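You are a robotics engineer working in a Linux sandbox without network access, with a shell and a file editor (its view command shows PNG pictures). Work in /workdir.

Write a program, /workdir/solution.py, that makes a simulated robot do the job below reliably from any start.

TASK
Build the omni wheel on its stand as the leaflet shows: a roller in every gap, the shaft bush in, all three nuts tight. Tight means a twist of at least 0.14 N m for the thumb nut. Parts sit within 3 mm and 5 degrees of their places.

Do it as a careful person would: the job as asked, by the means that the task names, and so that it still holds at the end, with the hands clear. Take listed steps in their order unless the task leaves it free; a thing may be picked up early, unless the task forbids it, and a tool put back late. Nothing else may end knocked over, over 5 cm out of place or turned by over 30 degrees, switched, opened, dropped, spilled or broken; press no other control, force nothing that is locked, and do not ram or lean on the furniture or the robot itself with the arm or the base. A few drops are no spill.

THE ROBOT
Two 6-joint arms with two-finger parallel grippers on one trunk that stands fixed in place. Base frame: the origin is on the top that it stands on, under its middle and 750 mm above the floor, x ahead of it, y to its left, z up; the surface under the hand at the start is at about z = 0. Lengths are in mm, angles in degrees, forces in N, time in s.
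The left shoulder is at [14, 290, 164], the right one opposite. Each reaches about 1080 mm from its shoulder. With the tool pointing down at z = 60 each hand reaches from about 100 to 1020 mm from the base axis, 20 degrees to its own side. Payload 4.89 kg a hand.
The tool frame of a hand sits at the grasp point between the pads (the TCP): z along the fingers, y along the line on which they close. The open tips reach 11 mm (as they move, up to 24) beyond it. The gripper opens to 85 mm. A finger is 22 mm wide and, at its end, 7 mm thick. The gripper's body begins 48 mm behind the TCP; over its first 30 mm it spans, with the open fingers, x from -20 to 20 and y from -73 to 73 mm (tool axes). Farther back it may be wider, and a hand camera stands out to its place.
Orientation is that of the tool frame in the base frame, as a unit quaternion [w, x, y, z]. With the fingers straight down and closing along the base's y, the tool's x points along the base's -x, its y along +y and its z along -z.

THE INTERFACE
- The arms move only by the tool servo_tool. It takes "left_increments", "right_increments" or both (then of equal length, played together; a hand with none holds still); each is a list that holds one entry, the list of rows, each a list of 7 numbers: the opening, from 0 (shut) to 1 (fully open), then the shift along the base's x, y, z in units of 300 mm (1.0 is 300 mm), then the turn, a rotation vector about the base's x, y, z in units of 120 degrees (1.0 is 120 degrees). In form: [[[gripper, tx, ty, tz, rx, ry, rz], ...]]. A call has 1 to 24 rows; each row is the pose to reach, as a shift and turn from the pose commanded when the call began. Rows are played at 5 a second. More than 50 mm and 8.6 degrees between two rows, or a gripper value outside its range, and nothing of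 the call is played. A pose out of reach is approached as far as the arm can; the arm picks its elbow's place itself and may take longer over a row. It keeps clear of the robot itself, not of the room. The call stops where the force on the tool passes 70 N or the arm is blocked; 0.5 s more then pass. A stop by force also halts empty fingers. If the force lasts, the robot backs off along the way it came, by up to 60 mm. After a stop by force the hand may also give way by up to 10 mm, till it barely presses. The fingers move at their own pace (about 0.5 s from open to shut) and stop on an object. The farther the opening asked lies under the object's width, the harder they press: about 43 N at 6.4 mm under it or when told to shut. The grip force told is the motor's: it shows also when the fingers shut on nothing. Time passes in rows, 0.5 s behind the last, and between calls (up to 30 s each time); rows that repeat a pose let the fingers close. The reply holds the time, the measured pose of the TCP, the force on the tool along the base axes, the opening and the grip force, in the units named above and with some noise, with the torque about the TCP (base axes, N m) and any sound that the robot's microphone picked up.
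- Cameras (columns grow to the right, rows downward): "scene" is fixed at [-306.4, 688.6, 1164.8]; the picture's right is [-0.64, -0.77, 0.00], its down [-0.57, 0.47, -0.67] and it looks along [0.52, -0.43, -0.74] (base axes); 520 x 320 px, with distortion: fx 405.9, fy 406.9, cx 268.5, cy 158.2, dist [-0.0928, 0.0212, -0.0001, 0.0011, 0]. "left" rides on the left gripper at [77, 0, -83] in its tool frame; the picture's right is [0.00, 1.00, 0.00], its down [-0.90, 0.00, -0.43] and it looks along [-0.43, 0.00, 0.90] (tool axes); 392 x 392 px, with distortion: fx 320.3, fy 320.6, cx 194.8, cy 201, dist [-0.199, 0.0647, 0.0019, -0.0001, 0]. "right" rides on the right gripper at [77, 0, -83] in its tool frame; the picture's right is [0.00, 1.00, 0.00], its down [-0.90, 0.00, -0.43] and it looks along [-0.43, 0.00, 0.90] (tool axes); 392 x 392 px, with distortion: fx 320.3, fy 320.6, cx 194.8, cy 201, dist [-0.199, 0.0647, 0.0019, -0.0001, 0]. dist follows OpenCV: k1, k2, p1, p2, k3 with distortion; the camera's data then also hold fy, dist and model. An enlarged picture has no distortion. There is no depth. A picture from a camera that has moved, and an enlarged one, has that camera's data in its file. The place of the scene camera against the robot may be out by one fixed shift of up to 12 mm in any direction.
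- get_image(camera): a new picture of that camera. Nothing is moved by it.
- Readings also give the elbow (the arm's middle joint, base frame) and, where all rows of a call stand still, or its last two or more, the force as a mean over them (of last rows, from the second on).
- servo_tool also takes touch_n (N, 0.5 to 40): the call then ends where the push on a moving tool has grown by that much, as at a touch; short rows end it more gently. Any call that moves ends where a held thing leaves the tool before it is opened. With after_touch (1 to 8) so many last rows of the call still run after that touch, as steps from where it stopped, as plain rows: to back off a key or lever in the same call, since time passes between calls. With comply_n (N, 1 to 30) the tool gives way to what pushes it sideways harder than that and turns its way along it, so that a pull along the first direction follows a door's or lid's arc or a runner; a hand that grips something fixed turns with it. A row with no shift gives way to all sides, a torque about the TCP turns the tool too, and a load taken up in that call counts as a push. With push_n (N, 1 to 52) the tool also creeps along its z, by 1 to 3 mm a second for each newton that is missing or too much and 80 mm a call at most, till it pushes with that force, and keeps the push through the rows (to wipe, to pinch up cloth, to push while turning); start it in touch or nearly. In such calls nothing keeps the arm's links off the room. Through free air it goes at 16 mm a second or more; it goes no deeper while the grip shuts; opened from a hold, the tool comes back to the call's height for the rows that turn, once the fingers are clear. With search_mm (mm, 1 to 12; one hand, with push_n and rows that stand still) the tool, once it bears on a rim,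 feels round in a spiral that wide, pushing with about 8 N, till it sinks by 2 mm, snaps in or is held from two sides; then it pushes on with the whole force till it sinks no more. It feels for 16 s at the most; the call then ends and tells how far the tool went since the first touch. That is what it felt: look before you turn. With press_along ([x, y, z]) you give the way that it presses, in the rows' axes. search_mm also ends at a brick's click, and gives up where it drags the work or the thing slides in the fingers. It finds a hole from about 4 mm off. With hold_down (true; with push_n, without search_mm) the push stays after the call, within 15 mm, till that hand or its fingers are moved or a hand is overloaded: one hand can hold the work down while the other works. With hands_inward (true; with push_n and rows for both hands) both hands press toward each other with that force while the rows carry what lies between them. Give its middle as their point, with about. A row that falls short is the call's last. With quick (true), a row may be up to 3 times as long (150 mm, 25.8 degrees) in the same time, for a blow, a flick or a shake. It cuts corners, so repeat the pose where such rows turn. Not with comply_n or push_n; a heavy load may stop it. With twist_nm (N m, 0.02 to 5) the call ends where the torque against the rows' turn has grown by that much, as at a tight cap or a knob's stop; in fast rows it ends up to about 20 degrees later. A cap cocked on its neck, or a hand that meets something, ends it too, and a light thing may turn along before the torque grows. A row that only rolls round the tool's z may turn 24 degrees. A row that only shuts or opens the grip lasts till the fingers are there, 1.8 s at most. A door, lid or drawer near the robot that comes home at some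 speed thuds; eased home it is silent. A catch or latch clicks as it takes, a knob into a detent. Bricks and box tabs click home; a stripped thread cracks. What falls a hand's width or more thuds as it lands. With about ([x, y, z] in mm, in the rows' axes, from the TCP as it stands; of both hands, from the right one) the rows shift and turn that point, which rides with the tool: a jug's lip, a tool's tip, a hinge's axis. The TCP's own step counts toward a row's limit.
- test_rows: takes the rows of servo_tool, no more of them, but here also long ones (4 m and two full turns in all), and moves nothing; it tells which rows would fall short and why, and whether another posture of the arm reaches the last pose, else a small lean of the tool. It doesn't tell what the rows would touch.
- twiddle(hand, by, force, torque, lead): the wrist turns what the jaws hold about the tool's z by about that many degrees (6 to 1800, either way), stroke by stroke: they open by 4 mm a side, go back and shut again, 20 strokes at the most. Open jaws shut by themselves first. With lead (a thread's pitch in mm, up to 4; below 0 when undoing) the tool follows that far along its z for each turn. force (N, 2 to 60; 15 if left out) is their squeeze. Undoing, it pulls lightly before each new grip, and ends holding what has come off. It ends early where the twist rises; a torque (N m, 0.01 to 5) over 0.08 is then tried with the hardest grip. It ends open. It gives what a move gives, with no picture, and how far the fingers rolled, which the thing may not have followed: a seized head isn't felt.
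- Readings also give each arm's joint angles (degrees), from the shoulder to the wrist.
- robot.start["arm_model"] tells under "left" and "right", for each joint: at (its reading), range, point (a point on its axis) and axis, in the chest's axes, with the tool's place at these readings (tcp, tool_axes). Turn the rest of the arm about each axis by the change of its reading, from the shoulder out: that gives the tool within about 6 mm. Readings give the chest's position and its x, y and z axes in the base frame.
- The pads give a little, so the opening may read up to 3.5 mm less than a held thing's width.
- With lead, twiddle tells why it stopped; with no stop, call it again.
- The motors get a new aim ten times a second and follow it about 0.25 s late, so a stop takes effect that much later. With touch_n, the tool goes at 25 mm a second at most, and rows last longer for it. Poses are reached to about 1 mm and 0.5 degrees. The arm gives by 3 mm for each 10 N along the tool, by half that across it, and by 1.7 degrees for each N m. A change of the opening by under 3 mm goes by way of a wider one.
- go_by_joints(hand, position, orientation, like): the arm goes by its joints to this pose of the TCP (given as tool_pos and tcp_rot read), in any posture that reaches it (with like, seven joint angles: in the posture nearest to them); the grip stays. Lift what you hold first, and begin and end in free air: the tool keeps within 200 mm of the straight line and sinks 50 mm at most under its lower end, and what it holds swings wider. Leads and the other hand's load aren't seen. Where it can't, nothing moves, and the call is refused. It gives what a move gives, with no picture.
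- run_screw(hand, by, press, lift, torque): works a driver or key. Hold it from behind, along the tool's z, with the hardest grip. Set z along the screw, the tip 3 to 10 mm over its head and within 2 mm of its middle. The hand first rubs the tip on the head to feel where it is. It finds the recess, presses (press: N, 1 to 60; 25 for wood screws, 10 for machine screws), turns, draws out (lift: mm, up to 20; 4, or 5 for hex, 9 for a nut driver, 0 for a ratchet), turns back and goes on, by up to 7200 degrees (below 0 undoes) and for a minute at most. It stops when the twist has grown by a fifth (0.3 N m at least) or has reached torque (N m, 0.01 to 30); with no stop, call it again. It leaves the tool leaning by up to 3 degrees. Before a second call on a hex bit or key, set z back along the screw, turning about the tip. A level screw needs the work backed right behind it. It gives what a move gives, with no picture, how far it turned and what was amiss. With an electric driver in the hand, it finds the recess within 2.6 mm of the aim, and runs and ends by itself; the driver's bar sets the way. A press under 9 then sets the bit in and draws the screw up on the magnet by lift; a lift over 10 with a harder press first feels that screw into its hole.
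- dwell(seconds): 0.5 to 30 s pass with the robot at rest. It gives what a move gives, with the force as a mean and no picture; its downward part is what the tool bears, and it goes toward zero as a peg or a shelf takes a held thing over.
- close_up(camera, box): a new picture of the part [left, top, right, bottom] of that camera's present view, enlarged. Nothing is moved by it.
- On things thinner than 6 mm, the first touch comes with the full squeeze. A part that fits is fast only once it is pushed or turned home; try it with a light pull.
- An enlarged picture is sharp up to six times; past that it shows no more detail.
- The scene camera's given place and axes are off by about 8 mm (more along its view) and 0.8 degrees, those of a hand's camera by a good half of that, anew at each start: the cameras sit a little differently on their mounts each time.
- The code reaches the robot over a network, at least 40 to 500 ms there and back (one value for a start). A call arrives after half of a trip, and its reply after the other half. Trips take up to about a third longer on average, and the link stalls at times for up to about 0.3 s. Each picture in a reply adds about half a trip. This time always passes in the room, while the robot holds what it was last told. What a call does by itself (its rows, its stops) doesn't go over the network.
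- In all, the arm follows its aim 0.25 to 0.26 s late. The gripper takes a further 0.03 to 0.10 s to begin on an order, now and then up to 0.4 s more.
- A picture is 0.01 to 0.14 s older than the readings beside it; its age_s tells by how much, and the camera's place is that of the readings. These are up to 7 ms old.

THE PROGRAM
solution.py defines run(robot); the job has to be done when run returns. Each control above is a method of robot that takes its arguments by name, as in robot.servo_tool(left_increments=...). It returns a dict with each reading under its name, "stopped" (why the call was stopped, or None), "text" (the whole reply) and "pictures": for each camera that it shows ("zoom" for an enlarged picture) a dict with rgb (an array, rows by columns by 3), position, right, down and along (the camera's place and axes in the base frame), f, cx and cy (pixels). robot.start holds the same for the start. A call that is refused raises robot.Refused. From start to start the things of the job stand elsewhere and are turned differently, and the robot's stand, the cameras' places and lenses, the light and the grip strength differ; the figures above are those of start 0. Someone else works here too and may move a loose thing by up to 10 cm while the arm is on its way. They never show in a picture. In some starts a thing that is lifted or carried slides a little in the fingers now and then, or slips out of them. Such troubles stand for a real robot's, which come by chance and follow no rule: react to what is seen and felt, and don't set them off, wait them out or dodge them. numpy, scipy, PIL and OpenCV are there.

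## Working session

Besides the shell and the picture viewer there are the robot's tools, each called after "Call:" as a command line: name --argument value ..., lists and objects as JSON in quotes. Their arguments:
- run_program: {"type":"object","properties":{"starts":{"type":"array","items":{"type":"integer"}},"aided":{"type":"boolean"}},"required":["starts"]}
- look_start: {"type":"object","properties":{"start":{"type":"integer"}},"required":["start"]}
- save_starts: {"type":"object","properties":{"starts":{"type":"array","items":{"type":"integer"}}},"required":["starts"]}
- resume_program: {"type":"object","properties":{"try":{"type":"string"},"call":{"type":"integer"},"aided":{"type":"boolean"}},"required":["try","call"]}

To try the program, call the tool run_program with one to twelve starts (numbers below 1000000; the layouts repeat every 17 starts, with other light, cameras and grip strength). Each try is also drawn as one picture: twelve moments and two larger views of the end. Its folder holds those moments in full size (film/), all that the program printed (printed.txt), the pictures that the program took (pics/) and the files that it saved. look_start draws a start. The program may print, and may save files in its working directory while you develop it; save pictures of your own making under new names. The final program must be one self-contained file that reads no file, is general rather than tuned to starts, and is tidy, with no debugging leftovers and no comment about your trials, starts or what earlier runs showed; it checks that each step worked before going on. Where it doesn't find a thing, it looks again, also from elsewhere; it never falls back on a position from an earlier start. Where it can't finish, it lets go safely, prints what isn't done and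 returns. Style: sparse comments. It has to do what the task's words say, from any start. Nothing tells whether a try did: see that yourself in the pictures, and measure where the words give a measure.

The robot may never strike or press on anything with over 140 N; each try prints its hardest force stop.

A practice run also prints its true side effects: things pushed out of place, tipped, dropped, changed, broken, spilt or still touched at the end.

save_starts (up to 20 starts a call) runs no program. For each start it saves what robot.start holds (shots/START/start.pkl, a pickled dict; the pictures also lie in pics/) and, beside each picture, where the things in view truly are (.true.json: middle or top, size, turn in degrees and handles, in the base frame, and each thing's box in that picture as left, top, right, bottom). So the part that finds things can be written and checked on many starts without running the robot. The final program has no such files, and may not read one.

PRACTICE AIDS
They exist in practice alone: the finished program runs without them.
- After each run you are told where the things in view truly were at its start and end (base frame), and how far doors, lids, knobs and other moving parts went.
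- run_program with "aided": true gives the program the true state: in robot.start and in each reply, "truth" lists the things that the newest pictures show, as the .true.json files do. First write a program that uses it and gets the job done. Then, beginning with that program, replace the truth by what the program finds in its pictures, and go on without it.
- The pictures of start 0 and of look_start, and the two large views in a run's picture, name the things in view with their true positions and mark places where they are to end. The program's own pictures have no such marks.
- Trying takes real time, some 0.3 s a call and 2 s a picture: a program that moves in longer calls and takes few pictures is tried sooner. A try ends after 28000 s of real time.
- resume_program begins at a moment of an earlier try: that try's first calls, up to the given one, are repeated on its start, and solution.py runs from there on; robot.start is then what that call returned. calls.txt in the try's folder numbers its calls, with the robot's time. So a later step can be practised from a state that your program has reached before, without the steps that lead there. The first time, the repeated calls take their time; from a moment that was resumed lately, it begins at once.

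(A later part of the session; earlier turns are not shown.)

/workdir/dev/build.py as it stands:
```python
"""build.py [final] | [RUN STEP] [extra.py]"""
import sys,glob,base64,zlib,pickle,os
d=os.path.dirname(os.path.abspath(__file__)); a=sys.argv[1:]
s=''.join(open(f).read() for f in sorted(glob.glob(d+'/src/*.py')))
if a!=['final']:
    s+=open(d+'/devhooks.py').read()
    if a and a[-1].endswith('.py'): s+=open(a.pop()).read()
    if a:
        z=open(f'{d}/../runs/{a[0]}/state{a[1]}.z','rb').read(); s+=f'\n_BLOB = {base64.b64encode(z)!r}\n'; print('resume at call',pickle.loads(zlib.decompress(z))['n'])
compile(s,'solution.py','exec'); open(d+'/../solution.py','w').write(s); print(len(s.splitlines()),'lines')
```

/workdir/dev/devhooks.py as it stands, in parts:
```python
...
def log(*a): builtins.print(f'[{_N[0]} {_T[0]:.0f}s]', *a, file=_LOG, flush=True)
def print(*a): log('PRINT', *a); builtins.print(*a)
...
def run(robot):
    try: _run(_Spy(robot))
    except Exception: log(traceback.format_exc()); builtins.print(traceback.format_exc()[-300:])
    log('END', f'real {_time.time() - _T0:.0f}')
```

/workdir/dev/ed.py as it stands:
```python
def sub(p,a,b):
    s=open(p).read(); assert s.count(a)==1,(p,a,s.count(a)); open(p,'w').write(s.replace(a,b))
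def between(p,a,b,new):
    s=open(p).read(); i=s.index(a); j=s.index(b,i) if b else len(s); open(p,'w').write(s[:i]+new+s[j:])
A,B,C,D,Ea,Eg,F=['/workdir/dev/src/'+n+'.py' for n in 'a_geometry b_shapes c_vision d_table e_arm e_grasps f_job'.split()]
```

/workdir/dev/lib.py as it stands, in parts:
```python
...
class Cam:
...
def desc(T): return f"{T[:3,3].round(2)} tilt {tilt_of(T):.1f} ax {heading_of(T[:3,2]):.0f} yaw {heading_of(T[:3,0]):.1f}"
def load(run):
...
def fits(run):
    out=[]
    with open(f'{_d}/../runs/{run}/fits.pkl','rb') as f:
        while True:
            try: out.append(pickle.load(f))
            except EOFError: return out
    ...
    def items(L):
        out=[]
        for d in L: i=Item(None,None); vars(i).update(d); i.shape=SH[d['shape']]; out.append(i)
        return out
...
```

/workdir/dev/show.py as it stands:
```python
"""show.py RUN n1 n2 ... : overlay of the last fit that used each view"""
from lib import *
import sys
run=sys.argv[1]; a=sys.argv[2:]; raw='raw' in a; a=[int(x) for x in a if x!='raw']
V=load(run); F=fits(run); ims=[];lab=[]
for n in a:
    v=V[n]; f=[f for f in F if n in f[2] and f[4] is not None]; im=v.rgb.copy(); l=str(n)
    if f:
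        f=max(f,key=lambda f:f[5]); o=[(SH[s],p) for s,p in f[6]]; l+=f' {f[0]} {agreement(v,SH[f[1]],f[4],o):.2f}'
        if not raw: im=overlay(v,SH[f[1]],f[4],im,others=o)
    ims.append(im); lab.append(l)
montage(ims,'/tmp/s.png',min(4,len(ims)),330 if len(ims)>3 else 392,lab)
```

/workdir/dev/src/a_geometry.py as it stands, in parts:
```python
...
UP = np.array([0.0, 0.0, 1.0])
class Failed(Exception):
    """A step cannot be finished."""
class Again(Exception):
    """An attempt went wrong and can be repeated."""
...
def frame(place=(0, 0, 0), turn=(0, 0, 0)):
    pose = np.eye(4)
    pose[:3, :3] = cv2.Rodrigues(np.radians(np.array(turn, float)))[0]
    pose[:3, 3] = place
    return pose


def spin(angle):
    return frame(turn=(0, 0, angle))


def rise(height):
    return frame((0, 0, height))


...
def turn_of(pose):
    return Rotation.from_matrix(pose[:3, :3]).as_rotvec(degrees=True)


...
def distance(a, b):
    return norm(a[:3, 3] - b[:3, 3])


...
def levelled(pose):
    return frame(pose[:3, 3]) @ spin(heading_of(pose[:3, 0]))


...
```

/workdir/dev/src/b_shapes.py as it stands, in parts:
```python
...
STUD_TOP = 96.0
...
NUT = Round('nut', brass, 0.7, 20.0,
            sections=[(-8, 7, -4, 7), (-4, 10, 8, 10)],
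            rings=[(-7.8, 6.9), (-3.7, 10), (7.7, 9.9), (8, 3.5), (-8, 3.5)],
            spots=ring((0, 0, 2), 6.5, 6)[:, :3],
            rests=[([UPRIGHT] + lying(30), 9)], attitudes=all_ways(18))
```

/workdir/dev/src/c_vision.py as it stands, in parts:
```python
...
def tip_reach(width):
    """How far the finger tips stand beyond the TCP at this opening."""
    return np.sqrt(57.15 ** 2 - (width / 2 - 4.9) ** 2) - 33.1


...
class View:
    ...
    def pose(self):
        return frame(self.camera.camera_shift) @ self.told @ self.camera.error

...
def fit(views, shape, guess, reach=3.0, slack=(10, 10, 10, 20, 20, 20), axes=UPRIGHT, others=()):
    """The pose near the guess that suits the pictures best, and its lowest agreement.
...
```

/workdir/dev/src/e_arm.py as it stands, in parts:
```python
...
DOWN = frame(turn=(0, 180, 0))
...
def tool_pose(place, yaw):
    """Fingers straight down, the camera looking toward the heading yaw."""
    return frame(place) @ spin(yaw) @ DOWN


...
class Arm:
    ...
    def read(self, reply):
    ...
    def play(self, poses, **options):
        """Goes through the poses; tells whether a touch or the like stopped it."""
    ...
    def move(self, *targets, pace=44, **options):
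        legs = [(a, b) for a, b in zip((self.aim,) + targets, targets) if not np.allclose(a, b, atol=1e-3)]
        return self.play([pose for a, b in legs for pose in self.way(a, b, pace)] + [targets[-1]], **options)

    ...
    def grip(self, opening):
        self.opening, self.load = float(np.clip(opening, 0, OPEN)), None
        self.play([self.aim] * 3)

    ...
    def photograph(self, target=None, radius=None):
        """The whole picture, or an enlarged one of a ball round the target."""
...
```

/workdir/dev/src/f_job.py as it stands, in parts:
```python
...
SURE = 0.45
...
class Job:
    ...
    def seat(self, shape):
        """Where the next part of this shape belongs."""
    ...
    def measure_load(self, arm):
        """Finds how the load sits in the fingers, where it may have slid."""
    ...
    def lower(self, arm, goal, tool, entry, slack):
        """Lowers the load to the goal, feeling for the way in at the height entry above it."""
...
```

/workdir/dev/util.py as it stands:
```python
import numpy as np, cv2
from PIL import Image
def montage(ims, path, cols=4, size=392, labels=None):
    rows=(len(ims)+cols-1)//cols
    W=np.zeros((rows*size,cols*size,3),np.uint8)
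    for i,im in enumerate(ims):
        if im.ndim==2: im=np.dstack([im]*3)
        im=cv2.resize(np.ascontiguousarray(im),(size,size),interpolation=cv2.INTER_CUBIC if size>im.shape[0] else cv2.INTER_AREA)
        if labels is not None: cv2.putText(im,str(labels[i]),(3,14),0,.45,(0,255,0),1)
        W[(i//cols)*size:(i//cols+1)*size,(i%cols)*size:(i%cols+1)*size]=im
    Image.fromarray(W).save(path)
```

View /tmp/s.png

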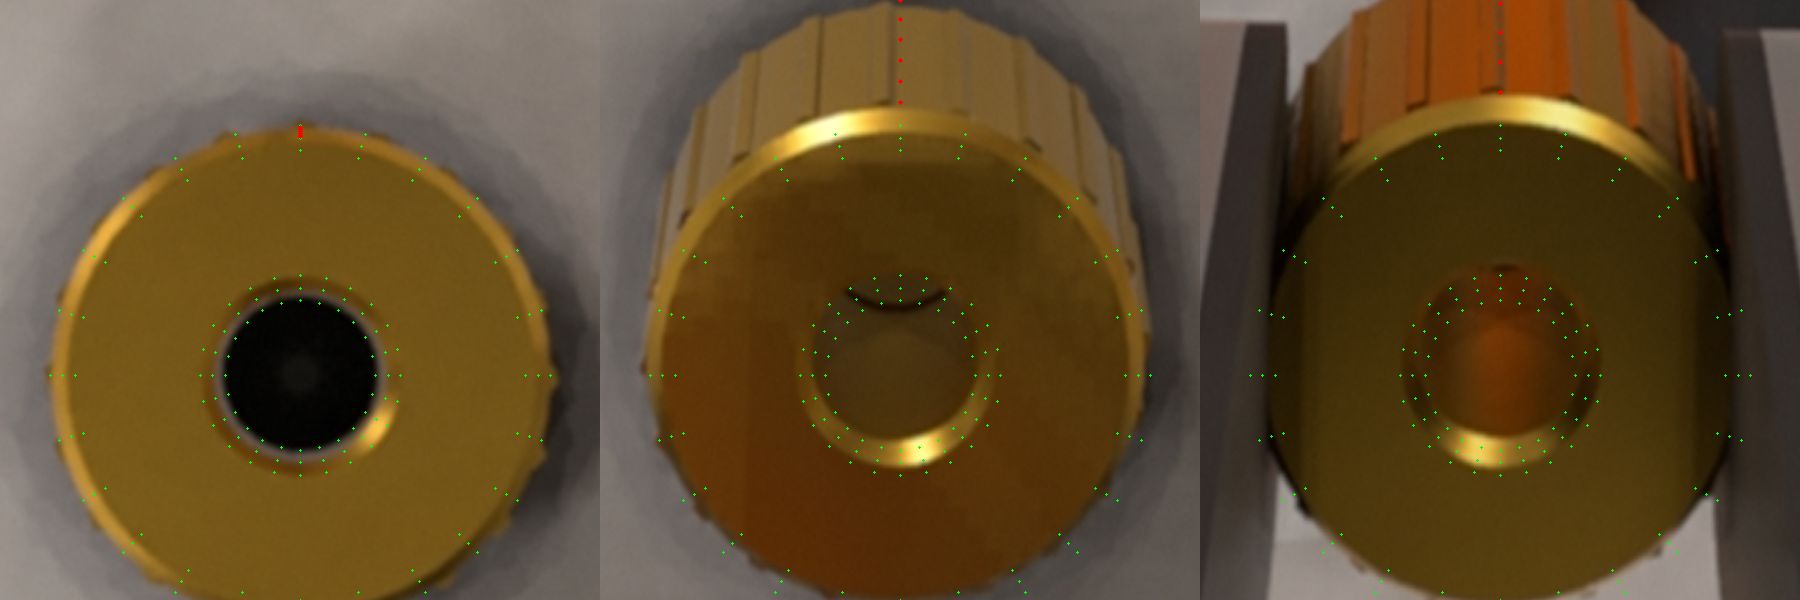

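```bash
cd /workdir/dev; python3 - <<'E'
from ed import *
sub(B,"rings=[(-7.8, 6.9), (-3.7, 10), (7.7, 9.9), (8, 3.5), (-8, 3.5)]","rings=[(-7.8, 6.9), (-3.5, 10.1), (7.4, 10), (8, 9.4), (8, 3.9), (-8, 3.7)]")
E
cat > t10.py <<'E'
from lib import *
V=load('012_start2'); F=fits('012_start2'); ims=[]
for n in (593,601,608):
    f=[f for f in F if n in f[2]][-1]; v=V[n]
    P=levelled(f[4] if n!=608 else f[3])
    for dz in (-3,0,3):
        Q,s=fit([v],NUT,rise(dz)@P,2.5,(4,4,4,8,8,8)); print(n,desc(P),'->',desc(Q),round(s,2))
E
python3 t10.py
cat > x4.py <<'E'

def _screw(self, arm, seat, tool):
    start = rise(STUD_TOP - 4 + NUT.half - seat[2, 3]) @ seat
    self.lower(arm, start, tool, 6, 8)
    log('start', desc(arm.pose @ arm.load.pose), arm.force, arm.pose[:3,3])
    def pic():
        v = arm.photograph(seat[:3, 3] + 5 * UP, 30); arm.play([arm.aim] * 3); log('  F', arm.force, 'T', arm.torque, 'pose', desc(arm.pose), arm.width)
    pic(); arm.load = None
    for by in (360, 360):
        rep = self.robot.twiddle(hand=arm.side, by=by, lead=1.0, torque=0.2)
        arm.read(rep); arm.aim = arm.pose; arm.opening = arm.width; log(rep['text'])
        pic()
    raise Failed('stop')
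Job.screw_on = _screw
E
python3 build.py 012_start2 18 x4.py
```

```text
593 [344.6  -44.6    7.11] tilt 0.0 ax 0 yaw 60.0 -> [344.45 -44.47   6.8 ] tilt 2.6 ax 51 yaw 60.0 0.88
593 [344.6  -44.6    7.11] tilt 0.0 ax 0 yaw 60.0 -> [344.47 -44.46   7.24] tilt 2.5 ax 53 yaw 60.0 0.88
593 [344.6  -44.6    7.11] tilt 0.0 ax 0 yaw 60.0 -> [344.38 -44.4    7.71] tilt 2.7 ax 32 yaw 60.0 0.88
601 [343.68 -43.42   7.07] tilt 0.0 ax 0 yaw 94.4 -> [343.62 -42.82   5.85] tilt 1.7 ax -124 yaw 94.4 0.87
601 [343.68 -43.42   7.07] tilt 0.0 ax 0 yaw 94.4 -> [343.59 -43.03   6.2 ] tilt 1.3 ax -119 yaw 94.3 0.87
601 [343.68 -43.42   7.07] tilt 0.0 ax 0 yaw 94.4 -> [343.6  -43.16   6.44] tilt 1.2 ax -122 yaw 94.3 0.87
608 [358.02  49.71 117.43] tilt 0.0 ax 0 yaw 44.9 -> [358.37  51.55 115.44] tilt 4.0 ax -129 yaw 44.9 0.89
608 [358.02  49.71 117.43] tilt 0.0 ax 0 yaw 44.9 -> [358.24  51.41 115.55] tilt 0.2 ax -141 yaw 44.9 0.84
608 [358.02  49.71 117.43] tilt 0.0 ax 0 yaw 44.9 -> [357.86  51.06 116.14] tilt 1.2 ax 27 yaw 44.9 0.84
resume at call 590
1526 lines
```

Call:
resume_program --try "012_start2" --call 590

```text
start 2: the program ran to its end; ended at 788 s after 28 calls; force stops 0; side effects: none; picture: runs/013_start2/film.png
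truly, at the start (base frame, mm): roller carrier middle [278.0, 414.0, 16.0], turned -74.0 degrees; rubber roller middle [450.0, -100.0, 22.0], turned -90.0 degrees; rubber roller middle [450.0, -152.0, 22.0], turned -90.0 degrees; rubber roller middle [450.0, -204.0, 22.0], turned -90.0 degrees; rubber roller middle [450.0, -256.0, 22.0], turned -90.0 degrees; rubber roller middle [450.0, -308.0, 22.0], turned -90.0 degrees; rubber roller middle [450.0, -360.0, 22.0], turned -90.0 degrees; carrier cover middle [430.0, 425.0, 13.0], turned -94.0 degrees; roller carrier middle [243.0, 249.0, 16.0], turned 25.0 degrees; rubber roller middle [365.0, -100.0, 22.0], turned -90.0 degrees; rubber roller middle [365.0, -152.0, 22.0], turned -90.0 degrees; rubber roller middle [365.0, -204.0, 22.0], turned -90.0 degrees; rubber roller middle [365.0, -256.0, 22.0], turned -90.0 degrees; rubber roller middle [365.0, -308.0, 22.0], turned -90.0 degrees; rubber roller middle [365.0, -360.0, 22.0], turned -90.0 degrees; carrier cover middle [436.0, 248.0, 13.0], turned -73.0 degrees
truly, at the end (base frame, mm): roller carrier middle [330.0, 49.0, 42.0], turned -90.0 degrees; rubber roller middle [355.0, 92.0, 73.0], turned -120.0 degrees; rubber roller middle [280.0, 50.0, 73.0], turned -180.0 degrees; rubber roller middle [373.0, 24.0, 47.0], turned 150.0 degrees; rubber roller middle [286.0, 74.0, 47.0], turned -30.0 degrees; rubber roller middle [330.0, 99.0, 47.0], turned 90.0 degrees; carrier cover middle [330.0, 50.0, 55.0], turned 150.0 degrees; roller carrier middle [330.0, 49.0, 68.0], turned 30.0 degrees; rubber roller middle [355.0, 6.0, 73.0], turned -60.0 degrees; rubber roller middle [380.0, 49.0, 73.0], turned 180.0 degrees; rubber roller middle [305.0, 6.0,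 73.0], turned -121.0 degrees; rubber roller middle [305.0, 93.0, 73.0], turned 120.0 degrees; rubber roller middle [330.0, 0.0, 47.0], turned 90.0 degrees; carrier cover middle [330.0, 49.0, 81.0], turned -90.0 degrees; shaft bush middle [330.0, 49.0, 67.0], turned 0.0 degrees; thumb nut middle [317.0, -147.0, 16.0], turned 111.0 degrees
n.py", line 1237, in install
    if self.attempt(item, seat):
       ~~~~~~~~~~~~^^^^^^^^^^^^
  File "solution.py", line 1256, in attempt
    self.screw_on(arm, seat, tool)
    ~~~~~~~~~~~~~^^^^^^^^^^^^^^^^^
  File "solution.py", line 1523, in _screw
    raise Failed('stop')
<run_path>.Failed: stop
```

```bash
cd /workdir/dev; grep -vE "^(left_|chest|right_(elbow|joint)|  File|    )" ../runs/013_start2/log.txt | cut -c1-520
```

```text
[590 0s] === STEP 18 nut real 116
[596 712s]   examine right nut [343.3 -45.1   7.4] 10 [593, 596] -> [344.45 -44.62   6.92] tilt 1.9 ax 91 yaw 59.6 score 0.58
[597 712s]   plan seat pick [ 0.  0. 91.] put [ 0. -0. 45.] [-0.    0.   22.82]
[601 720s]   fit pick nut [601] [343.76 -43.62   6.87] tilt 0.9 ax -150 yaw 91.3 d [-0.69  1.   -0.05] [ 0.4 -0.8 -0. ] score 0.83
[604 725s]   grip 11.0 -> 19.5 [343.8  -43.52  30.07] err [0.03 0.09 0.35] F [0.1 0.6 0.6]
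[608 730s]   fit measure_load nut [608] [359.13  50.98 116.12] tilt 1.1 ax -134 yaw 45.0 d [ 1.12  1.46 -2.01] [ 0.8 -0.9 -0. ] score 0.87
[610 732s]       < servo_tool {'touch_n': 6} stopped in row 6 (right hand): the force on the tool changed by as much as was asked; the commanded pose now l | STOP [357.8, 48.0, 127.0] [-0.3, -0.2, 0.4] 19.5
[610 732s] start [358.34  48.98 101.23] tilt 0.1 ax -114 yaw 45.0 [-0.3 -0.2  0.4] [357.7   47.88 126.47]
[612 734s]   F [-0.8  0.4  0.7] T [ 0.03 -0.01  0.  ] pose [357.7   47.88 126.47] tilt 178.9 ax -145 yaw -135.3 19.5
[613 760s]       < twiddle {'hand': 'right', 'by': 360, 'lead': 1.0, 'torque': 0.2} fingers rolled: 360.0 | strokes: 4  [358.0, 49.7, 126.0] [0.4, -0.8, 0.0] 28.9
[613 760s] time: 759.9
right_tool_pos: [358.0, 49.7, 126.0]
right_tcp_rot: [-0.012, -0.379, 0.925, 0.001]
right_ft_force: [0.4, -0.8, 0.0]
right_mean force: [0.05, 0.05, 0.16]
right_wrist_torque: [0.02, 0.01, 0.0]
right_width: 28.9
right_grasp_force: 0.0
fingers rolled: 360.0
strokes: 4
[615 761s]   F [-0.7 -0.2  0.2] T [ 0.02 -0.01 -0.02] pose [357.9   49.58 125.47] tilt 178.6 ax -162 yaw -135.4 28.9
[616 787s]       < twiddle {'hand': 'right', 'by': 360, 'lead': 1.0, 'torque': 0.2} fingers rolled: 360.0 | strokes: 4  [358.7, 50.3, 124.9] [-0.2, 0.7, 0.9] 28.9
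[616 787s] time: 787.0
right_tool_pos: [358.7, 50.3, 124.9]
right_tcp_rot: [-0.013, -0.38, 0.925, -0.002]
right_ft_force: [-0.2, 0.7, 0.9]
right_mean force: [0.3, 0.06, 0.18]
right_wrist_torque: [0.01, -0.01, 0.01]
right_width: 28.9
right_grasp_force: 0.1
fingers rolled: 360.0
strokes: 4
[618 788s]   F [ 0.  -0.2  0.5] T [-0.01  0.    0.  ] pose [358.6   50.18 124.37] tilt 178.5 ax -149 yaw -135.3 28.9
[618 788s] Traceback (most recent call last):
<run_path>.Failed: stop

[618 788s] END real 231
```

```bash
cd /workdir/dev; python3 show.py 013_start2 608 611 614 617 raw; python3 - <<'E'
from lib import *
V=load('013_start2')
for n in (611,614,617):
    for z in (104,101):
        P,s=fit([V[n]],NUT,frame((357.9,49.5,z)),2,(.1,.1,5,1,1,1)); Q,s2=fit([V[n]],NUT,P,2); print(n,desc(P),round(s,2),desc(Q),round(s2,2))
E
```

```text
611 [357.94  49.46 100.87] tilt 0.7 ax -42 yaw 0.0 0.76 [358.51  49.23 100.63] tilt 0.8 ax -89 yaw 0.2 0.85
611 [357.94  49.46 100.86] tilt 0.7 ax -41 yaw 0.0 0.76 [358.5   49.23 100.64] tilt 0.9 ax -87 yaw 0.2 0.85
614 [357.84  49.56  99.68] tilt 0.8 ax 109 yaw 0.0 0.75 [359.66  51.47  96.36] tilt 3.4 ax 167 yaw -0.6 0.86
614 [357.84  49.57  99.65] tilt 0.8 ax 107 yaw 0.0 0.75 [359.65  51.47  96.37] tilt 3.4 ax 167 yaw -0.6 0.86
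617 [357.87  49.53 100.14] tilt 0.2 ax 146 yaw 0.0 0.57 [359.58  51.12  95.39] tilt 3.6 ax 164 yaw -0.5 0.86
617 [357.87  49.54  98.3 ] tilt 0.8 ax 102 yaw 0.0 0.79 [359.57  51.12  95.39] tilt 3.5 ax 164 yaw -0.2 0.86
```

View /tmp/s.png

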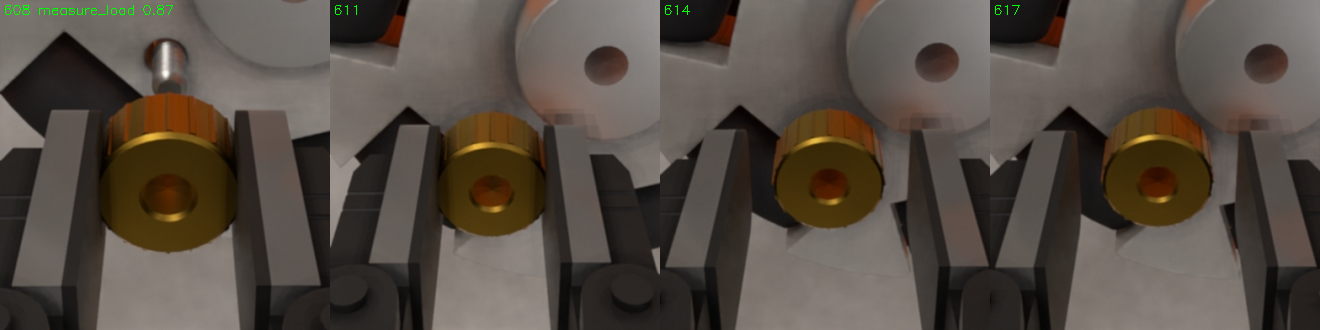

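```bash
cd /workdir/dev; cat > x4.py <<'E'

def _screw(self, arm, seat, tool):
    start = rise(STUD_TOP - 4 + NUT.half - seat[2, 3]) @ seat
    tool = tool_pose(tool[:3,3], 10)
    self.lower(arm, start, tool, 6, 8)
    log('start', desc(arm.pose @ arm.load.pose), arm.force, arm.pose[:3,3])
    def pic():
        v = arm.photograph(seat[:3, 3] + 5 * UP, 30); log('  pose', desc(arm.pose), arm.width)
        for dz in (0, 4, 8): fit([v], NUT, rise(dz) @ seat, 2, (.02, .02, 5, .1, .1, .1))
    pic(); arm.load = None
    for by, lead in ((720, 1.0), (1800, 0.1), (1800, 0.1)):
        rep = self.robot.twiddle(hand=arm.side, by=by, lead=lead, torque=0.2)
        arm.read(rep); arm.aim = arm.pose; arm.opening = arm.width; log({k: v for k, v in rep.items() if not k.startswith(('left', 'right', 'chest', 'text'))})
        pic()
        arm.move(tool_pose([*arm.pose[:2, 3], 99.6 + tip_reach(20)], 10))
        if rep['stopped']: break
    for tw in (0.2, 0.3, 0.45, 0.7):
        arm.grip(11); base = arm.aim; log('T0', arm.torque)
        arm.play([base @ spin(a) for a in range(1, 21)], twist_nm=tw); log(tw, 'T', arm.torque, turn_of(inv(base) @ arm.pose))
        arm.play([arm.aim] * 3); log(tw, 'T', arm.torque, arm.force)
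        arm.grip(29); arm.move(base); pic()
    raise Failed('stop')
Job.screw_on = _screw
E
python3 - <<'E'
from ed import *
between(F,'    def measure_load','    def lower','''    def measure_load(self, arm):
        """Finds how the load sits in the fingers, where it may have slid."""
        shape = arm.load.shape
        view = arm.photograph((arm.pose @ arm.load.pose)[:3, 3], shape.radius + 10)
        expected = view.tool @ arm.load.pose
        best = fit([view], shape, expected, 2, (2, 2, 0.03, 0.5, 0.5, 0.5), view.pose)
        if best[1] < 0.65 or distance(best[0], expected) > 2:
            pads = rise(tip_reach(arm.width) - 3)
            for turn, x, z in itertools.product((0, 12, -12), (0, 5, -5), (0, 4, -4, 8)):
                guess = view.tool @ pads @ frame((x, 0, z), (0, turn, 0)) @ inv(pads) @ arm.load.pose
                found = fit([view], shape, guess, 2.5, (4, 1, 4, 1, 8, 1), view.tool)
                best = max(best, found, key=lambda result: result[1])
        if best[1] < SURE:
            raise Again('it does not show in the fingers')
        arm.load.pose = inv(view.tool) @ best[0]

''')
E
python3 build.py 012_start2 18 x4.py
```

```text
resume at call 590
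1537 lines
```

Call:
resume_program --try "012_start2" --call 590

```text
start 2: the program ran to its end; ended at 915 s after 53 calls; force stops 0; side effects: none; picture: runs/014_start2/film.png
truly, at the start (base frame, mm): roller carrier middle [278.0, 414.0, 16.0], turned -74.0 degrees; rubber roller middle [450.0, -100.0, 22.0], turned -90.0 degrees; rubber roller middle [450.0, -152.0, 22.0], turned -90.0 degrees; rubber roller middle [450.0, -204.0, 22.0], turned -90.0 degrees; rubber roller middle [450.0, -256.0, 22.0], turned -90.0 degrees; rubber roller middle [450.0, -308.0, 22.0], turned -90.0 degrees; rubber roller middle [450.0, -360.0, 22.0], turned -90.0 degrees; carrier cover middle [430.0, 425.0, 13.0], turned -94.0 degrees; roller carrier middle [243.0, 249.0, 16.0], turned 25.0 degrees; rubber roller middle [365.0, -100.0, 22.0], turned -90.0 degrees; rubber roller middle [365.0, -152.0, 22.0], turned -90.0 degrees; rubber roller middle [365.0, -204.0, 22.0], turned -90.0 degrees; rubber roller middle [365.0, -256.0, 22.0], turned -90.0 degrees; rubber roller middle [365.0, -308.0, 22.0], turned -90.0 degrees; rubber roller middle [365.0, -360.0, 22.0], turned -90.0 degrees; carrier cover middle [436.0, 248.0, 13.0], turned -73.0 degrees
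truly, at the end (base frame, mm): roller carrier middle [330.0, 50.0, 42.0], turned -90.0 degrees; rubber roller middle [355.0, 93.0, 73.0], turned -120.0 degrees; rubber roller middle [279.0, 51.0, 73.0], turned 180.0 degrees; rubber roller middle [286.0, 75.0, 47.0], turned -30.0 degrees; rubber roller middle [330.0, 100.0, 47.0], turned 90.0 degrees; carrier cover middle [330.0, 50.0, 55.0], turned 150.0 degrees; roller carrier middle [330.0, 50.0, 68.0], turned 30.0 degrees; rubber roller middle [355.0, 7.0, 73.0], turned -60.0 degrees; rubber roller middle [379.0, 50.0, 73.0], turned 180.0 degrees; rubber roller middle [304.0, 7.0, 73.0], turned -121.0 degrees; rubber roller middle [287.0, 25.0, 47.0], turned -150.0 degrees; rubber roller middle [305.0, 93.0, 73.0], turned 119.0 degrees; rubber roller middle [330.0, 0.0, 47.0], turned 90.0 degrees; carrier cover middle [330.0, 50.0, 81.0], turned -90.0 degrees; shaft bush middle [330.0, 50.0, 67.0], turned 8.0 degrees; thumb nut middle [317.0, -147.0, 16.0], turned 111.0 degrees
n.py", line 1237, in install
    if self.attempt(item, seat):
       ~~~~~~~~~~~~^^^^^^^^^^^^
  File "solution.py", line 1256, in attempt
    self.screw_on(arm, seat, tool)
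    ~~~~~~~~~~~~~^^^^^^^^^^^^^^^^^
  File "solution.py", line 1534, in _screw
    raise Failed('stop')
<run_path>.Failed: stop
```

```bash
cd /workdir/dev; grep -vE "^(left_|chest|right_(elbow|joint)|  File|    )" ../runs/014_start2/log.txt | grep -vE "fit pic .*score 0.[0-5]" | cut -c1-420
```

```text
[590 0s] === STEP 18 nut real 1
[596 712s]   examine right nut [343.3 -45.1   7.4] 10 [593, 596] -> [344.65 -43.93   7.66] tilt 3.2 ax -133 yaw -61.3 score 0.60
[597 712s]   plan seat pick [ 2. -2. 77.] put [ 0. -0. 45.] [ 0.    0.   22.82]
[600 719s]   fit pick nut [600] [343.85 -43.79   7.53] tilt 1.9 ax -140 yaw -132.9 d [-0.8   0.14 -0.14] [-1.1  0.7 -0. ] score 0.80
[603 724s]   grip 11.0 -> 19.7 [343.6  -45.12  30.07] err [ 0.55 -0.37 -0.23] F [-0.7 -0.7  0.6]
[607 728s]   fit measure_load nut [607] [357.97  49.13 118.39] tilt 0.1 ax -7 yaw 160.1 d [ 0.08 -0.27  0.01] [-0.   0.2  0. ] score 0.80
[609 731s] start [357.81  49.79 100.21] tilt 0.2 ax -93 yaw 160.2 [ 2.5  3.  -0.6] [357.5   49.28 122.77]
[610 731s]   pose [357.5   49.28 122.77] tilt 179.7 ax 69 yaw -169.8 19.7
[610 731s]   fit pic nut [610] [357.94  49.5  100.69] tilt 0.0 ax 52 yaw -0.4 d [0.   0.   2.69] [-0.  0. -0.] score 0.77
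[610 731s]   fit pic nut [610] [357.94  49.5  100.71] tilt 0.0 ax 53 yaw -0.4 d [ 0.    0.   -1.29] [-0.  0. -0.] score 0.77
[611 787s]       < twiddle {'hand': 'right', 'by': 720, 'lead': 1.0, 'torque': 0.2} fingers rolled: 720.0 | strokes: 7  [357.8, 49.8, 122.2] [-0.1, 0.1, -0.1] 30.5
[611 787s] {'stopped': None, 'time': 787.4, 'fingers rolled': 720.0, 'strokes': 7, 'pictures': {}}
[612 787s]   pose [357.7   49.68 121.67] tilt 179.6 ax -67 yaw -170.5 30.5
[612 787s]   fit pic nut [612] [357.94  49.5   98.33] tilt 0.0 ax 69 yaw -0.4 d [0.   0.   4.33] [-0.  0. -0.] score 0.81
[612 787s]   fit pic nut [612] [357.94  49.5   98.35] tilt 0.0 ax 83 yaw -0.4 d [0.   0.   0.35] [-0.  0. -0.] score 0.81
[612 787s]   fit pic nut [612] [357.94  49.5   98.4 ] tilt 0.0 ax 129 yaw -0.4 d [ 0.   0.  -3.6] [-0. -0. -0.] score 0.81
[614 867s]       < twiddle {'hand': 'right', 'by': 1800, 'lead': 0.1, 'torque': 0.2} fingers rolled: 1158.0 | strokes: 10  [358.1, 49.5, 122.5] [0.1, 0.5, -0.7] 29.4
[614 867s] {'stopped': None, 'time': 867.4, 'fingers rolled': 1158.0, 'strokes': 10, 'pictures': {}}
[615 867s]   pose [358.    49.38 121.97] tilt 179.1 ax 8 yaw 150.0 29.4
[615 867s]   fit pic nut [615] [357.94  49.5   95.24] tilt 0.0 ax 19 yaw -0.4 d [0.   0.   1.24] [-0.  0.  0.] score 0.75
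[615 867s]   fit pic nut [615] [357.94  49.5   95.26] tilt 0.0 ax 26 yaw -0.4 d [ 0.    0.   -2.74] [-0.  0.  0.] score 0.75
[617 871s]       < twiddle {'hand': 'right', 'by': 1800, 'lead': 0.1, 'torque': 0.2} fingers rolled: 0.0 | strokes: 0 | stopped: the grip shut on nothing | STOP [357.8, 49.4, 125.6] [-0.2, 0.3, 0.9] 0.1
[617 871s] {'stopped': 'the grip shut on nothing', 'time': 871.1, 'fingers rolled': 0.0, 'strokes': 0, 'pictures': {}}
[618 871s]   pose [357.7   49.28 125.07] tilt 179.6 ax -29 yaw -169.9 0.1
[618 871s]   fit pic nut [618] [357.94  49.5   96.46] tilt 0.0 ax -10 yaw -0.4 d [ 0.   -0.    2.46] [0. 0. 0.] score 0.75
[618 871s]   fit pic nut [618] [357.94  49.5   96.52] tilt 0.0 ax -17 yaw -0.4 d [-0.   -0.   -1.48] [0. 0. 0.] score 0.75
[620 874s]   grip 11.0 -> 10.9 [357.6   49.38 125.47] err [-0.1   0.1   2.05] F [-0.8  0.2  0.9]
[620 874s] T0 [ 0.   -0.02 -0.02]
[621 879s] 0.2 T [-0.01  0.    0.03] [-0.1  -0.12 19.98]
[622 880s] 0.2 T [ 0.01 -0.01  0.01] [1.2 1.1 3.9]
[623 882s]   grip 29.0 -> 29.1 [358.3   49.18 125.37] err [ 0.6  -0.1   1.95] F [-0.5 -0.2  0. ]
[625 883s]   pose [357.6   48.68 123.57] tilt 180.0 ax 0 yaw -169.9 29.1
[625 883s]   fit pic nut [625] [357.94  49.5   95.09] tilt 0.0 ax -8 yaw -0.4 d [0.   0.   1.09] [ 0.  0. -0.] score 0.79
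[625 883s]   fit pic nut [625] [357.94  49.5   95.13] tilt 0.0 ax 2 yaw -0.4 d [ 0.    0.   -2.87] [-0.  0. -0.] score 0.79
[626 885s]   grip 11.0 -> 10.6 [357.7   48.48 125.27] err [ 0.   -0.8   1.85] F [-0.7 -0.6  4.9]
[626 885s] T0 [ 0.05 -0.02  0.01]
[627 890s] 0.3 T [-0.07  0.04  0.  ] [-0.12  0.1  19.87]
[628 891s] 0.3 T [-0.05  0.02 -0.02] [-1.7 -0.4  6.5]
[629 892s]   grip 29.0 -> 28.8 [357.7   49.28 125.27] err [0.   0.   1.85] F [-1.1  0.1 -0.5]
[631 894s]   pose [357.7   49.18 123.27] tilt 179.7 ax 158 yaw -169.9 28.8
[631 894s]   fit pic nut [631] [357.94  49.5   94.81] tilt 0.0 ax 42 yaw -0.4 d [0.   0.   0.81] [-0.  0. -0.] score 0.76
[631 894s]   fit pic nut [631] [357.94  49.5   94.97] tilt 0.0 ax 82 yaw -0.4 d [-0.    0.   -3.03] [-0.  0. -0.] score 0.76
[632 896s]   grip 11.0 -> 10.9 [357.8   49.58 125.27] err [0.1  0.3  1.85] F [-1.6  0.7  5.6]
[632 896s] T0 [-0.04  0.04  0.01]
[633 900s] 0.45 T [-0.05  0.04  0.01] [-0.22 -0.13 19.76]
[634 901s] 0.45 T [-0.08  0.03  0.01] [-0.8 -0.1  4.6]
[635 903s]   grip 29.0 -> 28.7 [358.1   49.78 125.17] err [0.4  0.5  1.75] F [ 0.   0.2 -0.1]
[637 905s]   pose [357.3   48.98 123.57] tilt 179.7 ax 68 yaw -170.2 28.7
[637 905s]   fit pic nut [637] [357.94  49.51  94.99] tilt 0.0 ax 73 yaw -0.4 d [-0.    0.    0.99] [-0.  0.  0.] score 0.76
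[637 905s]   fit pic nut [637] [357.94  49.51  95.18] tilt 0.0 ax 91 yaw -0.4 d [-0.    0.   -2.82] [-0. -0.  0.] score 0.75
[638 906s]   grip 11.0 -> 10.8 [357.4   49.08 125.27] err [-0.3  -0.2   1.85] F [-1.3 -1.   5.1]
[638 906s] T0 [-0.04  0.01 -0.04]
[639 911s] 0.7 T [-0.05  0.    0.02] [-0.01  0.11 20.21]
[640 912s] 0.7 T [-0.01  0.04  0.05] [-0.8 -0.2  6.6]
[641 914s]   grip 29.0 -> 28.7 [358.3   49.48 125.17] err [0.6  0.2  1.75] F [ 0.4 -0.4 -0.7]
[643 915s]   pose [357.6   48.48 123.17] tilt 179.8 ax -175 yaw -170.0 28.7
[643 915s]   fit pic nut [643] [357.94  49.5   94.78] tilt 0.0 ax -44 yaw -0.4 d [0.   0.   0.78] [ 0.  0. -0.] score 0.80
[643 915s]   fit pic nut [643] [357.94  49.5   94.88] tilt 0.0 ax -74 yaw -0.4 d [ 0.   -0.   -3.12] [ 0.  0. -0.] score 0.81
[643 915s] Traceback (most recent call last):
<run_path>.Failed: stop

[643 915s] END real 399
```

```bash
cd /workdir/dev; cat > x5.py <<'E'

def _inst(self, shape):
    arm = self.arms[1]; arm.read(self.robot.start); arm.aim = arm.pose; arm.opening = 29
    seat = self.seat(NUT); c = np.array([*arm.pose[:2, 3], 93 + tip_reach(20)])
    def T(a): return frame(c) @ spin(-a) @ frame((5, 0, 0)) @ DOWN
    arm.move(rise(6) @ T(-28)); arm.move(T(-28), pace=2, touch_n=5)
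    for k in range(20):
        arm.grip(17)
        st = arm.play([T(a) for a in np.linspace(-28, 28, 15)[1:]], twist_nm=0.09)
        log('stroke', k, st, arm.yaw, 'T', arm.torque, arm.force, arm.width)
        arm.grip(26); arm.play([T(a) for a in np.linspace(-arm.yaw, -28, 8)[1:]])
        if st: break
    v = arm.photograph(seat[:3, 3] + 5 * UP, 30); fit([v], NUT, seat, 2, (.02, .02, 5, .1, .1, .1))
    for k in range(4):
        arm.grip(11)
        for a in range(-28, 29, 4):
            arm.play([T(a)] * 2); log(k, a, round(-arm.yaw, 1), 'T', arm.torque[2], arm.force, arm.width)
        arm.grip(26); arm.play([T(a) for a in np.linspace(-arm.yaw, -28, 8)[1:]])
        v = arm.photograph(seat[:3, 3] + 5 * UP, 30); fit([v], NUT, seat, 2, (.02, .02, 5, .1, .1, .1))
    raise Failed('stop')
Job.install = _inst
E
sed -i 's/builtins.print(traceback.format_exc()\[-300:\])/builtins.print(traceback.format_exc()[-100:])/' devhooks.py; python3 build.py 012_start2 18 x5.py
```

```text
resume at call 590
1535 lines
```

Call:
resume_program --try "014_start2" --call 614

```text
start 2: the program ran to its end; ended at 976 s after 159 calls; force stops 0; side effects: none; picture: runs/015_start2/film.png
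truly, at the start (base frame, mm): roller carrier middle [278.0, 414.0, 16.0], turned -74.0 degrees; rubber roller middle [450.0, -100.0, 22.0], turned -90.0 degrees; rubber roller middle [450.0, -152.0, 22.0], turned -90.0 degrees; rubber roller middle [450.0, -204.0, 22.0], turned -90.0 degrees; rubber roller middle [450.0, -256.0, 22.0], turned -90.0 degrees; rubber roller middle [450.0, -308.0, 22.0], turned -90.0 degrees; rubber roller middle [450.0, -360.0, 22.0], turned -90.0 degrees; carrier cover middle [430.0, 425.0, 13.0], turned -94.0 degrees; roller carrier middle [243.0, 249.0, 16.0], turned 25.0 degrees; rubber roller middle [365.0, -100.0, 22.0], turned -90.0 degrees; rubber roller middle [365.0, -152.0, 22.0], turned -90.0 degrees; rubber roller middle [365.0, -204.0, 22.0], turned -90.0 degrees; rubber roller middle [365.0, -256.0, 22.0], turned -90.0 degrees; rubber roller middle [365.0, -308.0, 22.0], turned -90.0 degrees; rubber roller middle [365.0, -360.0, 22.0], turned -90.0 degrees; carrier cover middle [436.0, 248.0, 13.0], turned -73.0 degrees
truly, at the end (base frame, mm): roller carrier middle [330.0, 49.0, 42.0], turned -90.0 degrees; rubber roller middle [355.0, 92.0, 73.0], turned -120.0 degrees; rubber roller middle [280.0, 50.0, 73.0], turned -180.0 degrees; rubber roller middle [286.0, 74.0, 47.0], turned -30.0 degrees; rubber roller middle [330.0, 99.0, 47.0], turned 90.0 degrees; carrier cover middle [330.0, 50.0, 55.0], turned 150.0 degrees; roller carrier middle [330.0, 49.0, 68.0], turned 30.0 degrees; rubber roller middle [355.0, 6.0, 73.0], turned -60.0 degrees; rubber roller middle [379.0, 49.0, 73.0], turned -180.0 degrees; rubber roller middle [305.0, 6.0, 73.0], turned -121.0 degrees; rubber roller middle [287.0, 24.0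, 47.0], turned -150.0 degrees; rubber roller middle [305.0, 93.0, 73.0], turned 120.0 degrees; rubber roller middle [330.0, 0.0, 47.0], turned 90.0 degrees; carrier cover middle [330.0, 49.0, 81.0], turned -90.0 degrees; shaft bush middle [330.0, 49.0, 67.0], turned 0.0 degrees; thumb nut middle [317.0, -147.0, 16.0], turned 111.0 degrees
^^^^^^^^
  File "solution.py", line 1532, in _inst
    raise Failed('stop')
<run_path>.Failed: stop
```

```bash
cd /workdir/dev; grep -vE "^(left_|chest|right_(elbow|joint)|  File|    )" ../runs/015_start2/log.txt | grep -vE "grip 26" | cut -c1-200
```

```text
[593 741s]   grip 17.0 -> 16.5 [349.7  -23.82 116.87] err [-0.19  0.05  0.03] F [ 1.1 -1.2  0.5]
[594 744s] stroke 0 False -28.000000000000007 T [ 0.01 -0.01  0.  ] [ 0.4 -0.4  0.5] 16.5
[597 749s]   grip 17.0 -> 16.8 [349.5  -24.32 117.67] err [-0.41 -0.45  0.85] F [-0.6 -0.3  0.2]
[598 753s] stroke 1 False -28.000000000000007 T [-0.01  0.01  0.01] [ 0.3 -0.5 -0.3] 16.8
[601 757s]   grip 17.0 -> 16.9 [349.9  -23.22 117.07] err [-0.01  0.65  0.25] F [-0.3  0.7 -0.2]
[602 761s] stroke 2 False -28.000000000000007 T [ 0.03 -0.03  0.05] [-0.3 -0.3  0.3] 16.9
[605 765s]   grip 17.0 -> 16.7 [349.8  -24.32 116.97] err [-0.11 -0.45  0.15] F [0.3 0.1 0.2]
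[606 769s] stroke 3 False -28.000000000000007 T [0.   0.   0.01] [ 0.   0.1 -0.1] 16.7
[609 773s]   grip 17.0 -> 16.9 [350.1  -23.82 116.57] err [ 0.19  0.05 -0.25] F [-0.6 -0.5 -0.5]
[610 777s] stroke 4 False -28.000000000000007 T [-0.03  0.01  0.02] [ 1.  -0.6  0.5] 16.9
[613 781s]   grip 17.0 -> 16.7 [350.   -24.12 116.77] err [ 0.09 -0.25 -0.05] F [ 0.2 -0.1  0. ]
[614 785s] stroke 5 False -28.000000000000007 T [-0.04 -0.02  0.  ] [ 0.5  0.2 -0.1] 16.7
[617 789s]   grip 17.0 -> 17.0 [349.6  -24.02 116.97] err [-0.31 -0.15  0.15] F [-0.2  0.4 -0.5]
[618 793s] stroke 6 False -28.000000000000007 T [ 0.   -0.01  0.  ] [ 0.7 -0.4  0.8] 17.0
[621 797s]   grip 17.0 -> 16.6 [349.1  -24.02 116.27] err [-0.81 -0.15 -0.55] F [-0.1  0.1  0. ]
[622 801s] stroke 7 False -28.000000000000007 T [-0.02 -0.02  0.02] [0.1 0.5 0.1] 16.6
[625 805s]   grip 17.0 -> 16.7 [349.9  -23.62 116.87] err [-0.01  0.25  0.05] F [ 0.1 -0.2  0.1]
[626 808s] stroke 8 False -28.000000000000007 T [-0.02  0.02 -0.02] [-0.3  1.4 -0.2] 16.7
[629 813s]   grip 17.0 -> 16.6 [349.8  -24.32 116.47] err [-0.11 -0.45 -0.35] F [ 0.6 -0.2 -0.2]
[630 816s] stroke 9 False -28.000000000000007 T [-0.02  0.03  0.  ] [ 0.3  0.3 -0.1] 16.6
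[633 821s]   grip 17.0 -> 17.1 [349.   -23.92 116.67] err [-0.91 -0.05 -0.15] F [-0.2 -0.6 -0.3]
[634 824s] stroke 10 False -28.000000000000007 T [0.05 0.02 0.  ] [-0.6  0.4 -0.9] 17.1
[637 829s]   grip 17.0 -> 16.8 [349.5  -23.82 116.77] err [-0.41  0.05 -0.05] F [-0.6  0.2 -0.2]
[638 832s] stroke 11 False -28.000000000000007 T [ 0.03  0.02 -0.01] [-0.3  0.6  0.6] 16.8
[641 837s]   grip 17.0 -> 17.1 [349.6  -23.92 116.27] err [-0.31 -0.05 -0.55] F [-0.1 -0.2 -0.2]
[642 840s] stroke 12 False -28.000000000000007 T [ 0.01  0.01 -0.01] [-0.5 -0.2 -0.2] 17.1
[645 845s]   grip 17.0 -> 16.8 [349.5  -24.22 116.37] err [-0.41 -0.35 -0.45] F [ 0.  -0.4  0. ]
[646 849s] stroke 13 False -28.000000000000007 T [ 0.   -0.01  0.  ] [-0.6  0.3  0.2] 16.8
[649 853s]   grip 17.0 -> 16.8 [349.4  -24.42 117.17] err [-0.51 -0.55  0.35] F [ 0.1 -0.2  0. ]
[650 857s] stroke 14 False -28.000000000000007 T [-0.03  0.02  0.05] [-0.7  0.1 -0.3] 16.8
[653 861s]   grip 17.0 -> 16.7 [349.8  -23.42 116.67] err [-0.11  0.45 -0.15] F [ 0.2  0.1 -0.9]
[654 865s] stroke 15 False -28.000000000000007 T [ 0.    0.02 -0.02] [ 0.6 -0.3 -0.6] 16.7
[657 869s]   grip 17.0 -> 16.8 [349.4  -23.72 116.57] err [-0.51  0.15 -0.25] F [0.  0.3 0.2]
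[658 873s] stroke 16 False -28.000000000000007 T [0.05 0.03 0.  ] [-0.4  0.1  0.7] 16.8
[661 877s]   grip 17.0 -> 16.9 [350.4  -23.82 116.97] err [0.49 0.05 0.15] F [0.7 1.1 0.1]
[662 881s] stroke 17 False -28.000000000000007 T [-0.01  0.01  0.  ] [0.  0.1 0.3] 16.9
[665 885s]   grip 17.0 -> 16.6 [349.5  -24.12 117.07] err [-0.41 -0.25  0.25] F [-0.2 -0.4 -0.8]
[666 889s] stroke 18 False -28.000000000000007 T [-0.04  0.04 -0.01] [0.1 0.2 0.2] 16.6
[669 893s]   grip 17.0 -> 16.7 [349.   -24.42 116.57] err [-0.91 -0.55 -0.25] F [0.8 0.1 0.5]
[670 897s] stroke 19 False -28.000000000000007 T [-0.01  0.05 -0.01] [ 1.1 -0.6 -0.3] 16.7
[673 900s]   fit _inst nut [673] [357.94  49.5   94.  ] tilt 0.0 ax 0 yaw -0.4 d [0. 0. 0.] [0. 0. 0.] score 0.00
[674 902s]   grip 11.0 -> 11.0 [349.6  -24.42 116.97] err [-0.31 -0.55  0.15] F [0.1 0.2 0.4]
[675 902s] 0 -28 -28.0 T -0.02 [ 0.3 -0.7  0.1] 11.0
[676 903s] 0 -24 -24.0 T 0.0 [-0.3 -0.2  0.7] 11.0
[677 904s] 0 -20 -20.0 T 0.0 [0.2 0.2 0.2] 11.0
[678 905s] 0 -16 -16.0 T 0.02 [-0.4 -0.2  0.1] 11.0
[679 906s] 0 -12 -12.0 T 0.0 [-0.8 -0.6 -0.1] 11.0
[680 907s] 0 -8 -8.0 T 0.02 [-0.2  0.2  1. ] 11.0
[681 908s] 0 -4 -4.0 T 0.02 [ 0.4 -0.5 -0.1] 11.0
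[682 909s] 0 0 0.0 T -0.02 [ 0.1 -0.4 -0.4] 11.0
[683 910s] 0 4 4.0 T 0.0 [ 0.4 -0.3 -1. ] 11.0
[684 911s] 0 8 8.0 T 0.01 [0.1 0.  0.8] 11.0
[685 912s] 0 12 12.0 T 0.0 [-0.1 -0.1  0.6] 11.0
[686 913s] 0 16 16.0 T -0.01 [-0.1  1.8  0.1] 11.0
[687 914s] 0 20 20.0 T -0.01 [-0.1  0.3 -0.1] 11.0
[688 915s] 0 24 24.0 T 0.0 [ 0.6 -0.6  0.3] 11.0
[689 916s] 0 28 28.0 T 0.04 [-0.4  0.3 -0.6] 11.0
[692 919s]   fit _inst nut [692] [357.94  49.5   94.  ] tilt 0.0 ax 0 yaw -0.4 d [0. 0. 0.] [0. 0. 0.] score 0.00
[693 920s]   grip 11.0 -> 11.2 [350.2  -23.52 116.67] err [ 0.29  0.35 -0.15] F [-0.2  0.4  0.6]
[694 922s] 1 -28 -28.0 T -0.01 [-0.2 -0.1 -0.3] 11.2
[695 922s] 1 -24 -24.0 T -0.02 [ 0.2 -0.6 -0.1] 11.2
[696 923s] 1 -20 -20.0 T 0.01 [ 0.7 -0.2  0.3] 11.2
[697 924s] 1 -16 -16.0 T 0.01 [ 0.6  0.2 -0.3] 11.2
[698 925s] 1 -12 -12.0 T -0.02 [-0.3  0.3  0.5] 11.2
[699 926s] 1 -8 -8.0 T 0.0 [-0.3 -0.2  0.7] 11.2
[700 927s] 1 -4 -4.0 T 0.01 [-0.1  0.6  0.2] 11.2
[701 928s] 1 0 0.0 T -0.04 [ 0.2 -0.3 -0.3] 11.2
[702 929s] 1 4 4.0 T 0.01 [0.  0.5 0.2] 11.2
[703 930s] 1 8 8.0 T -0.02 [-0.8 -0.3  0.5] 11.2
[704 931s] 1 12 12.0 T -0.01 [-0.5  0.  -0.5] 11.2
[705 932s] 1 16 16.0 T 0.02 [-0.4 -0.4  0. ] 11.2
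[706 933s] 1 20 20.0 T 0.0 [-0.8  0.8 -0.2] 11.2
[707 934s] 1 24 24.0 T -0.01 [ 0.  -0.1  0.6] 11.2
[708 935s] 1 28 28.0 T 0.03 [ 0.2 -0.3  0.2] 11.2
[711 938s]   fit _inst nut [711] [357.94  49.5   94.  ] tilt 0.0 ax 0 yaw -0.4 d [0. 0. 0.] [0. 0. 0.] score 0.00
[712 940s]   grip 11.0 -> 10.8 [349.1  -23.22 116.97] err [-0.81  0.65  0.15] F [-0.4  0.4 -0.5]
[713 940s] 2 -28 -28.0 T 0.01 [ 0.1 -0.6 -0.3] 10.8
[714 941s] 2 -24 -24.0 T -0.03 [-0.1  0.1 -0.2] 10.8
[715 942s] 2 -20 -20.0 T -0.03 [ 0.6  0.1 -0.3] 10.8
[716 943s] 2 -16 -16.0 T -0.01 [ 0.3 -0.4 -0.1] 10.8
[717 944s] 2 -12 -12.0 T 0.03 [1.2 0.5 0.4] 10.8
[718 945s] 2 -8 -8.0 T -0.02 [-0.2 -0.7  0.1] 10.8
[719 946s] 2 -4 -4.0 T 0.01 [ 0.1  0.1 -0.2] 10.8
[720 947s] 2 0 0.0 T -0.02 [-0.1 -0.4  0.2] 10.8
[721 948s] 2 4 4.0 T 0.01 [-0.7 -0.5 -0.4] 10.8
[722 949s] 2 8 8.0 T 0.04 [ 0.2 -0.5  0.4] 10.8
[723 950s] 2 12 12.0 T 0.01 [0.1 0.1 0.1] 10.8
[724 951s] 2 16 16.0 T -0.02 [ 0.5 -0.3  0.1] 10.8
[725 952s] 2 20 20.0 T -0.01 [-0.1 -0.1 -0.6] 10.8
[726 953s] 2 24 24.0 T -0.01 [ 0.2 -0.4 -0.3] 10.8
[727 954s] 2 28 28.0 T 0.0 [-0.8  0.3 -0.3] 10.8
[730 957s]   fit _inst nut [730] [357.94  49.5   94.  ] tilt 0.0 ax 0 yaw -0.4 d [0. 0. 0.] [0. 0. 0.] score 0.00
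[731 958s]   grip 11.0 -> 10.9 [349.7  -22.62 116.77] err [-0.21  1.25 -0.05] F [ 0.4  1.1 -0.6]
[732 960s] 3 -28 -28.0 T 0.01 [-0.1 -0.2 -0.4] 10.9
[733 960s] 3 -24 -24.0 T 0.01 [-0.2  0.   0.3] 10.9
[734 961s] 3 -20 -20.0 T -0.03 [-0.7  0.3  0.2] 10.9
[735 962s] 3 -16 -16.0 T -0.01 [-0.1  0.4 -0.2] 10.9
[736 963s] 3 -12 -12.0 T -0.01 [-0.1  0.1  0.6] 10.9
[737 964s] 3 -8 -8.0 T -0.02 [ 0.1  0.7 -0.6] 10.9
[738 965s] 3 -4 -4.0 T 0.0 [ 0.5  0.4 -0.3] 10.9
[739 966s] 3 0 0.0 T 0.0 [ 0.1  0.4 -0.8] 10.9
[740 967s] 3 4 4.0 T -0.02 [0.  0.  0.8] 10.9
[741 968s] 3 8 8.0 T 0.0 [ 0.9 -1.   1.5] 10.9
[742 969s] 3 12 12.0 T 0.0 [-0.4  0.1 -0.6] 10.9
[743 970s] 3 16 16.0 T 0.0 [ 0.9 -0.1  0.3] 10.9
[744 971s] 3 20 19.6 T 0.03 [0.1 0.  0.2] 10.9
[745 972s] 3 24 24.0 T 0.02 [-0.3  0.1  0.6] 10.9
[746 973s] 3 28 28.0 T -0.04 [-0.9  0.  -1.2] 10.9
[749 976s]   fit _inst nut [749] [357.94  49.5   94.  ] tilt 0.0 ax 0 yaw -0.4 d [0. 0. 0.] [0. 0. 0.] score 0.00
[749 976s] Traceback (most recent call last):
<run_path>.Failed: stop

[749 976s] END real 86
```

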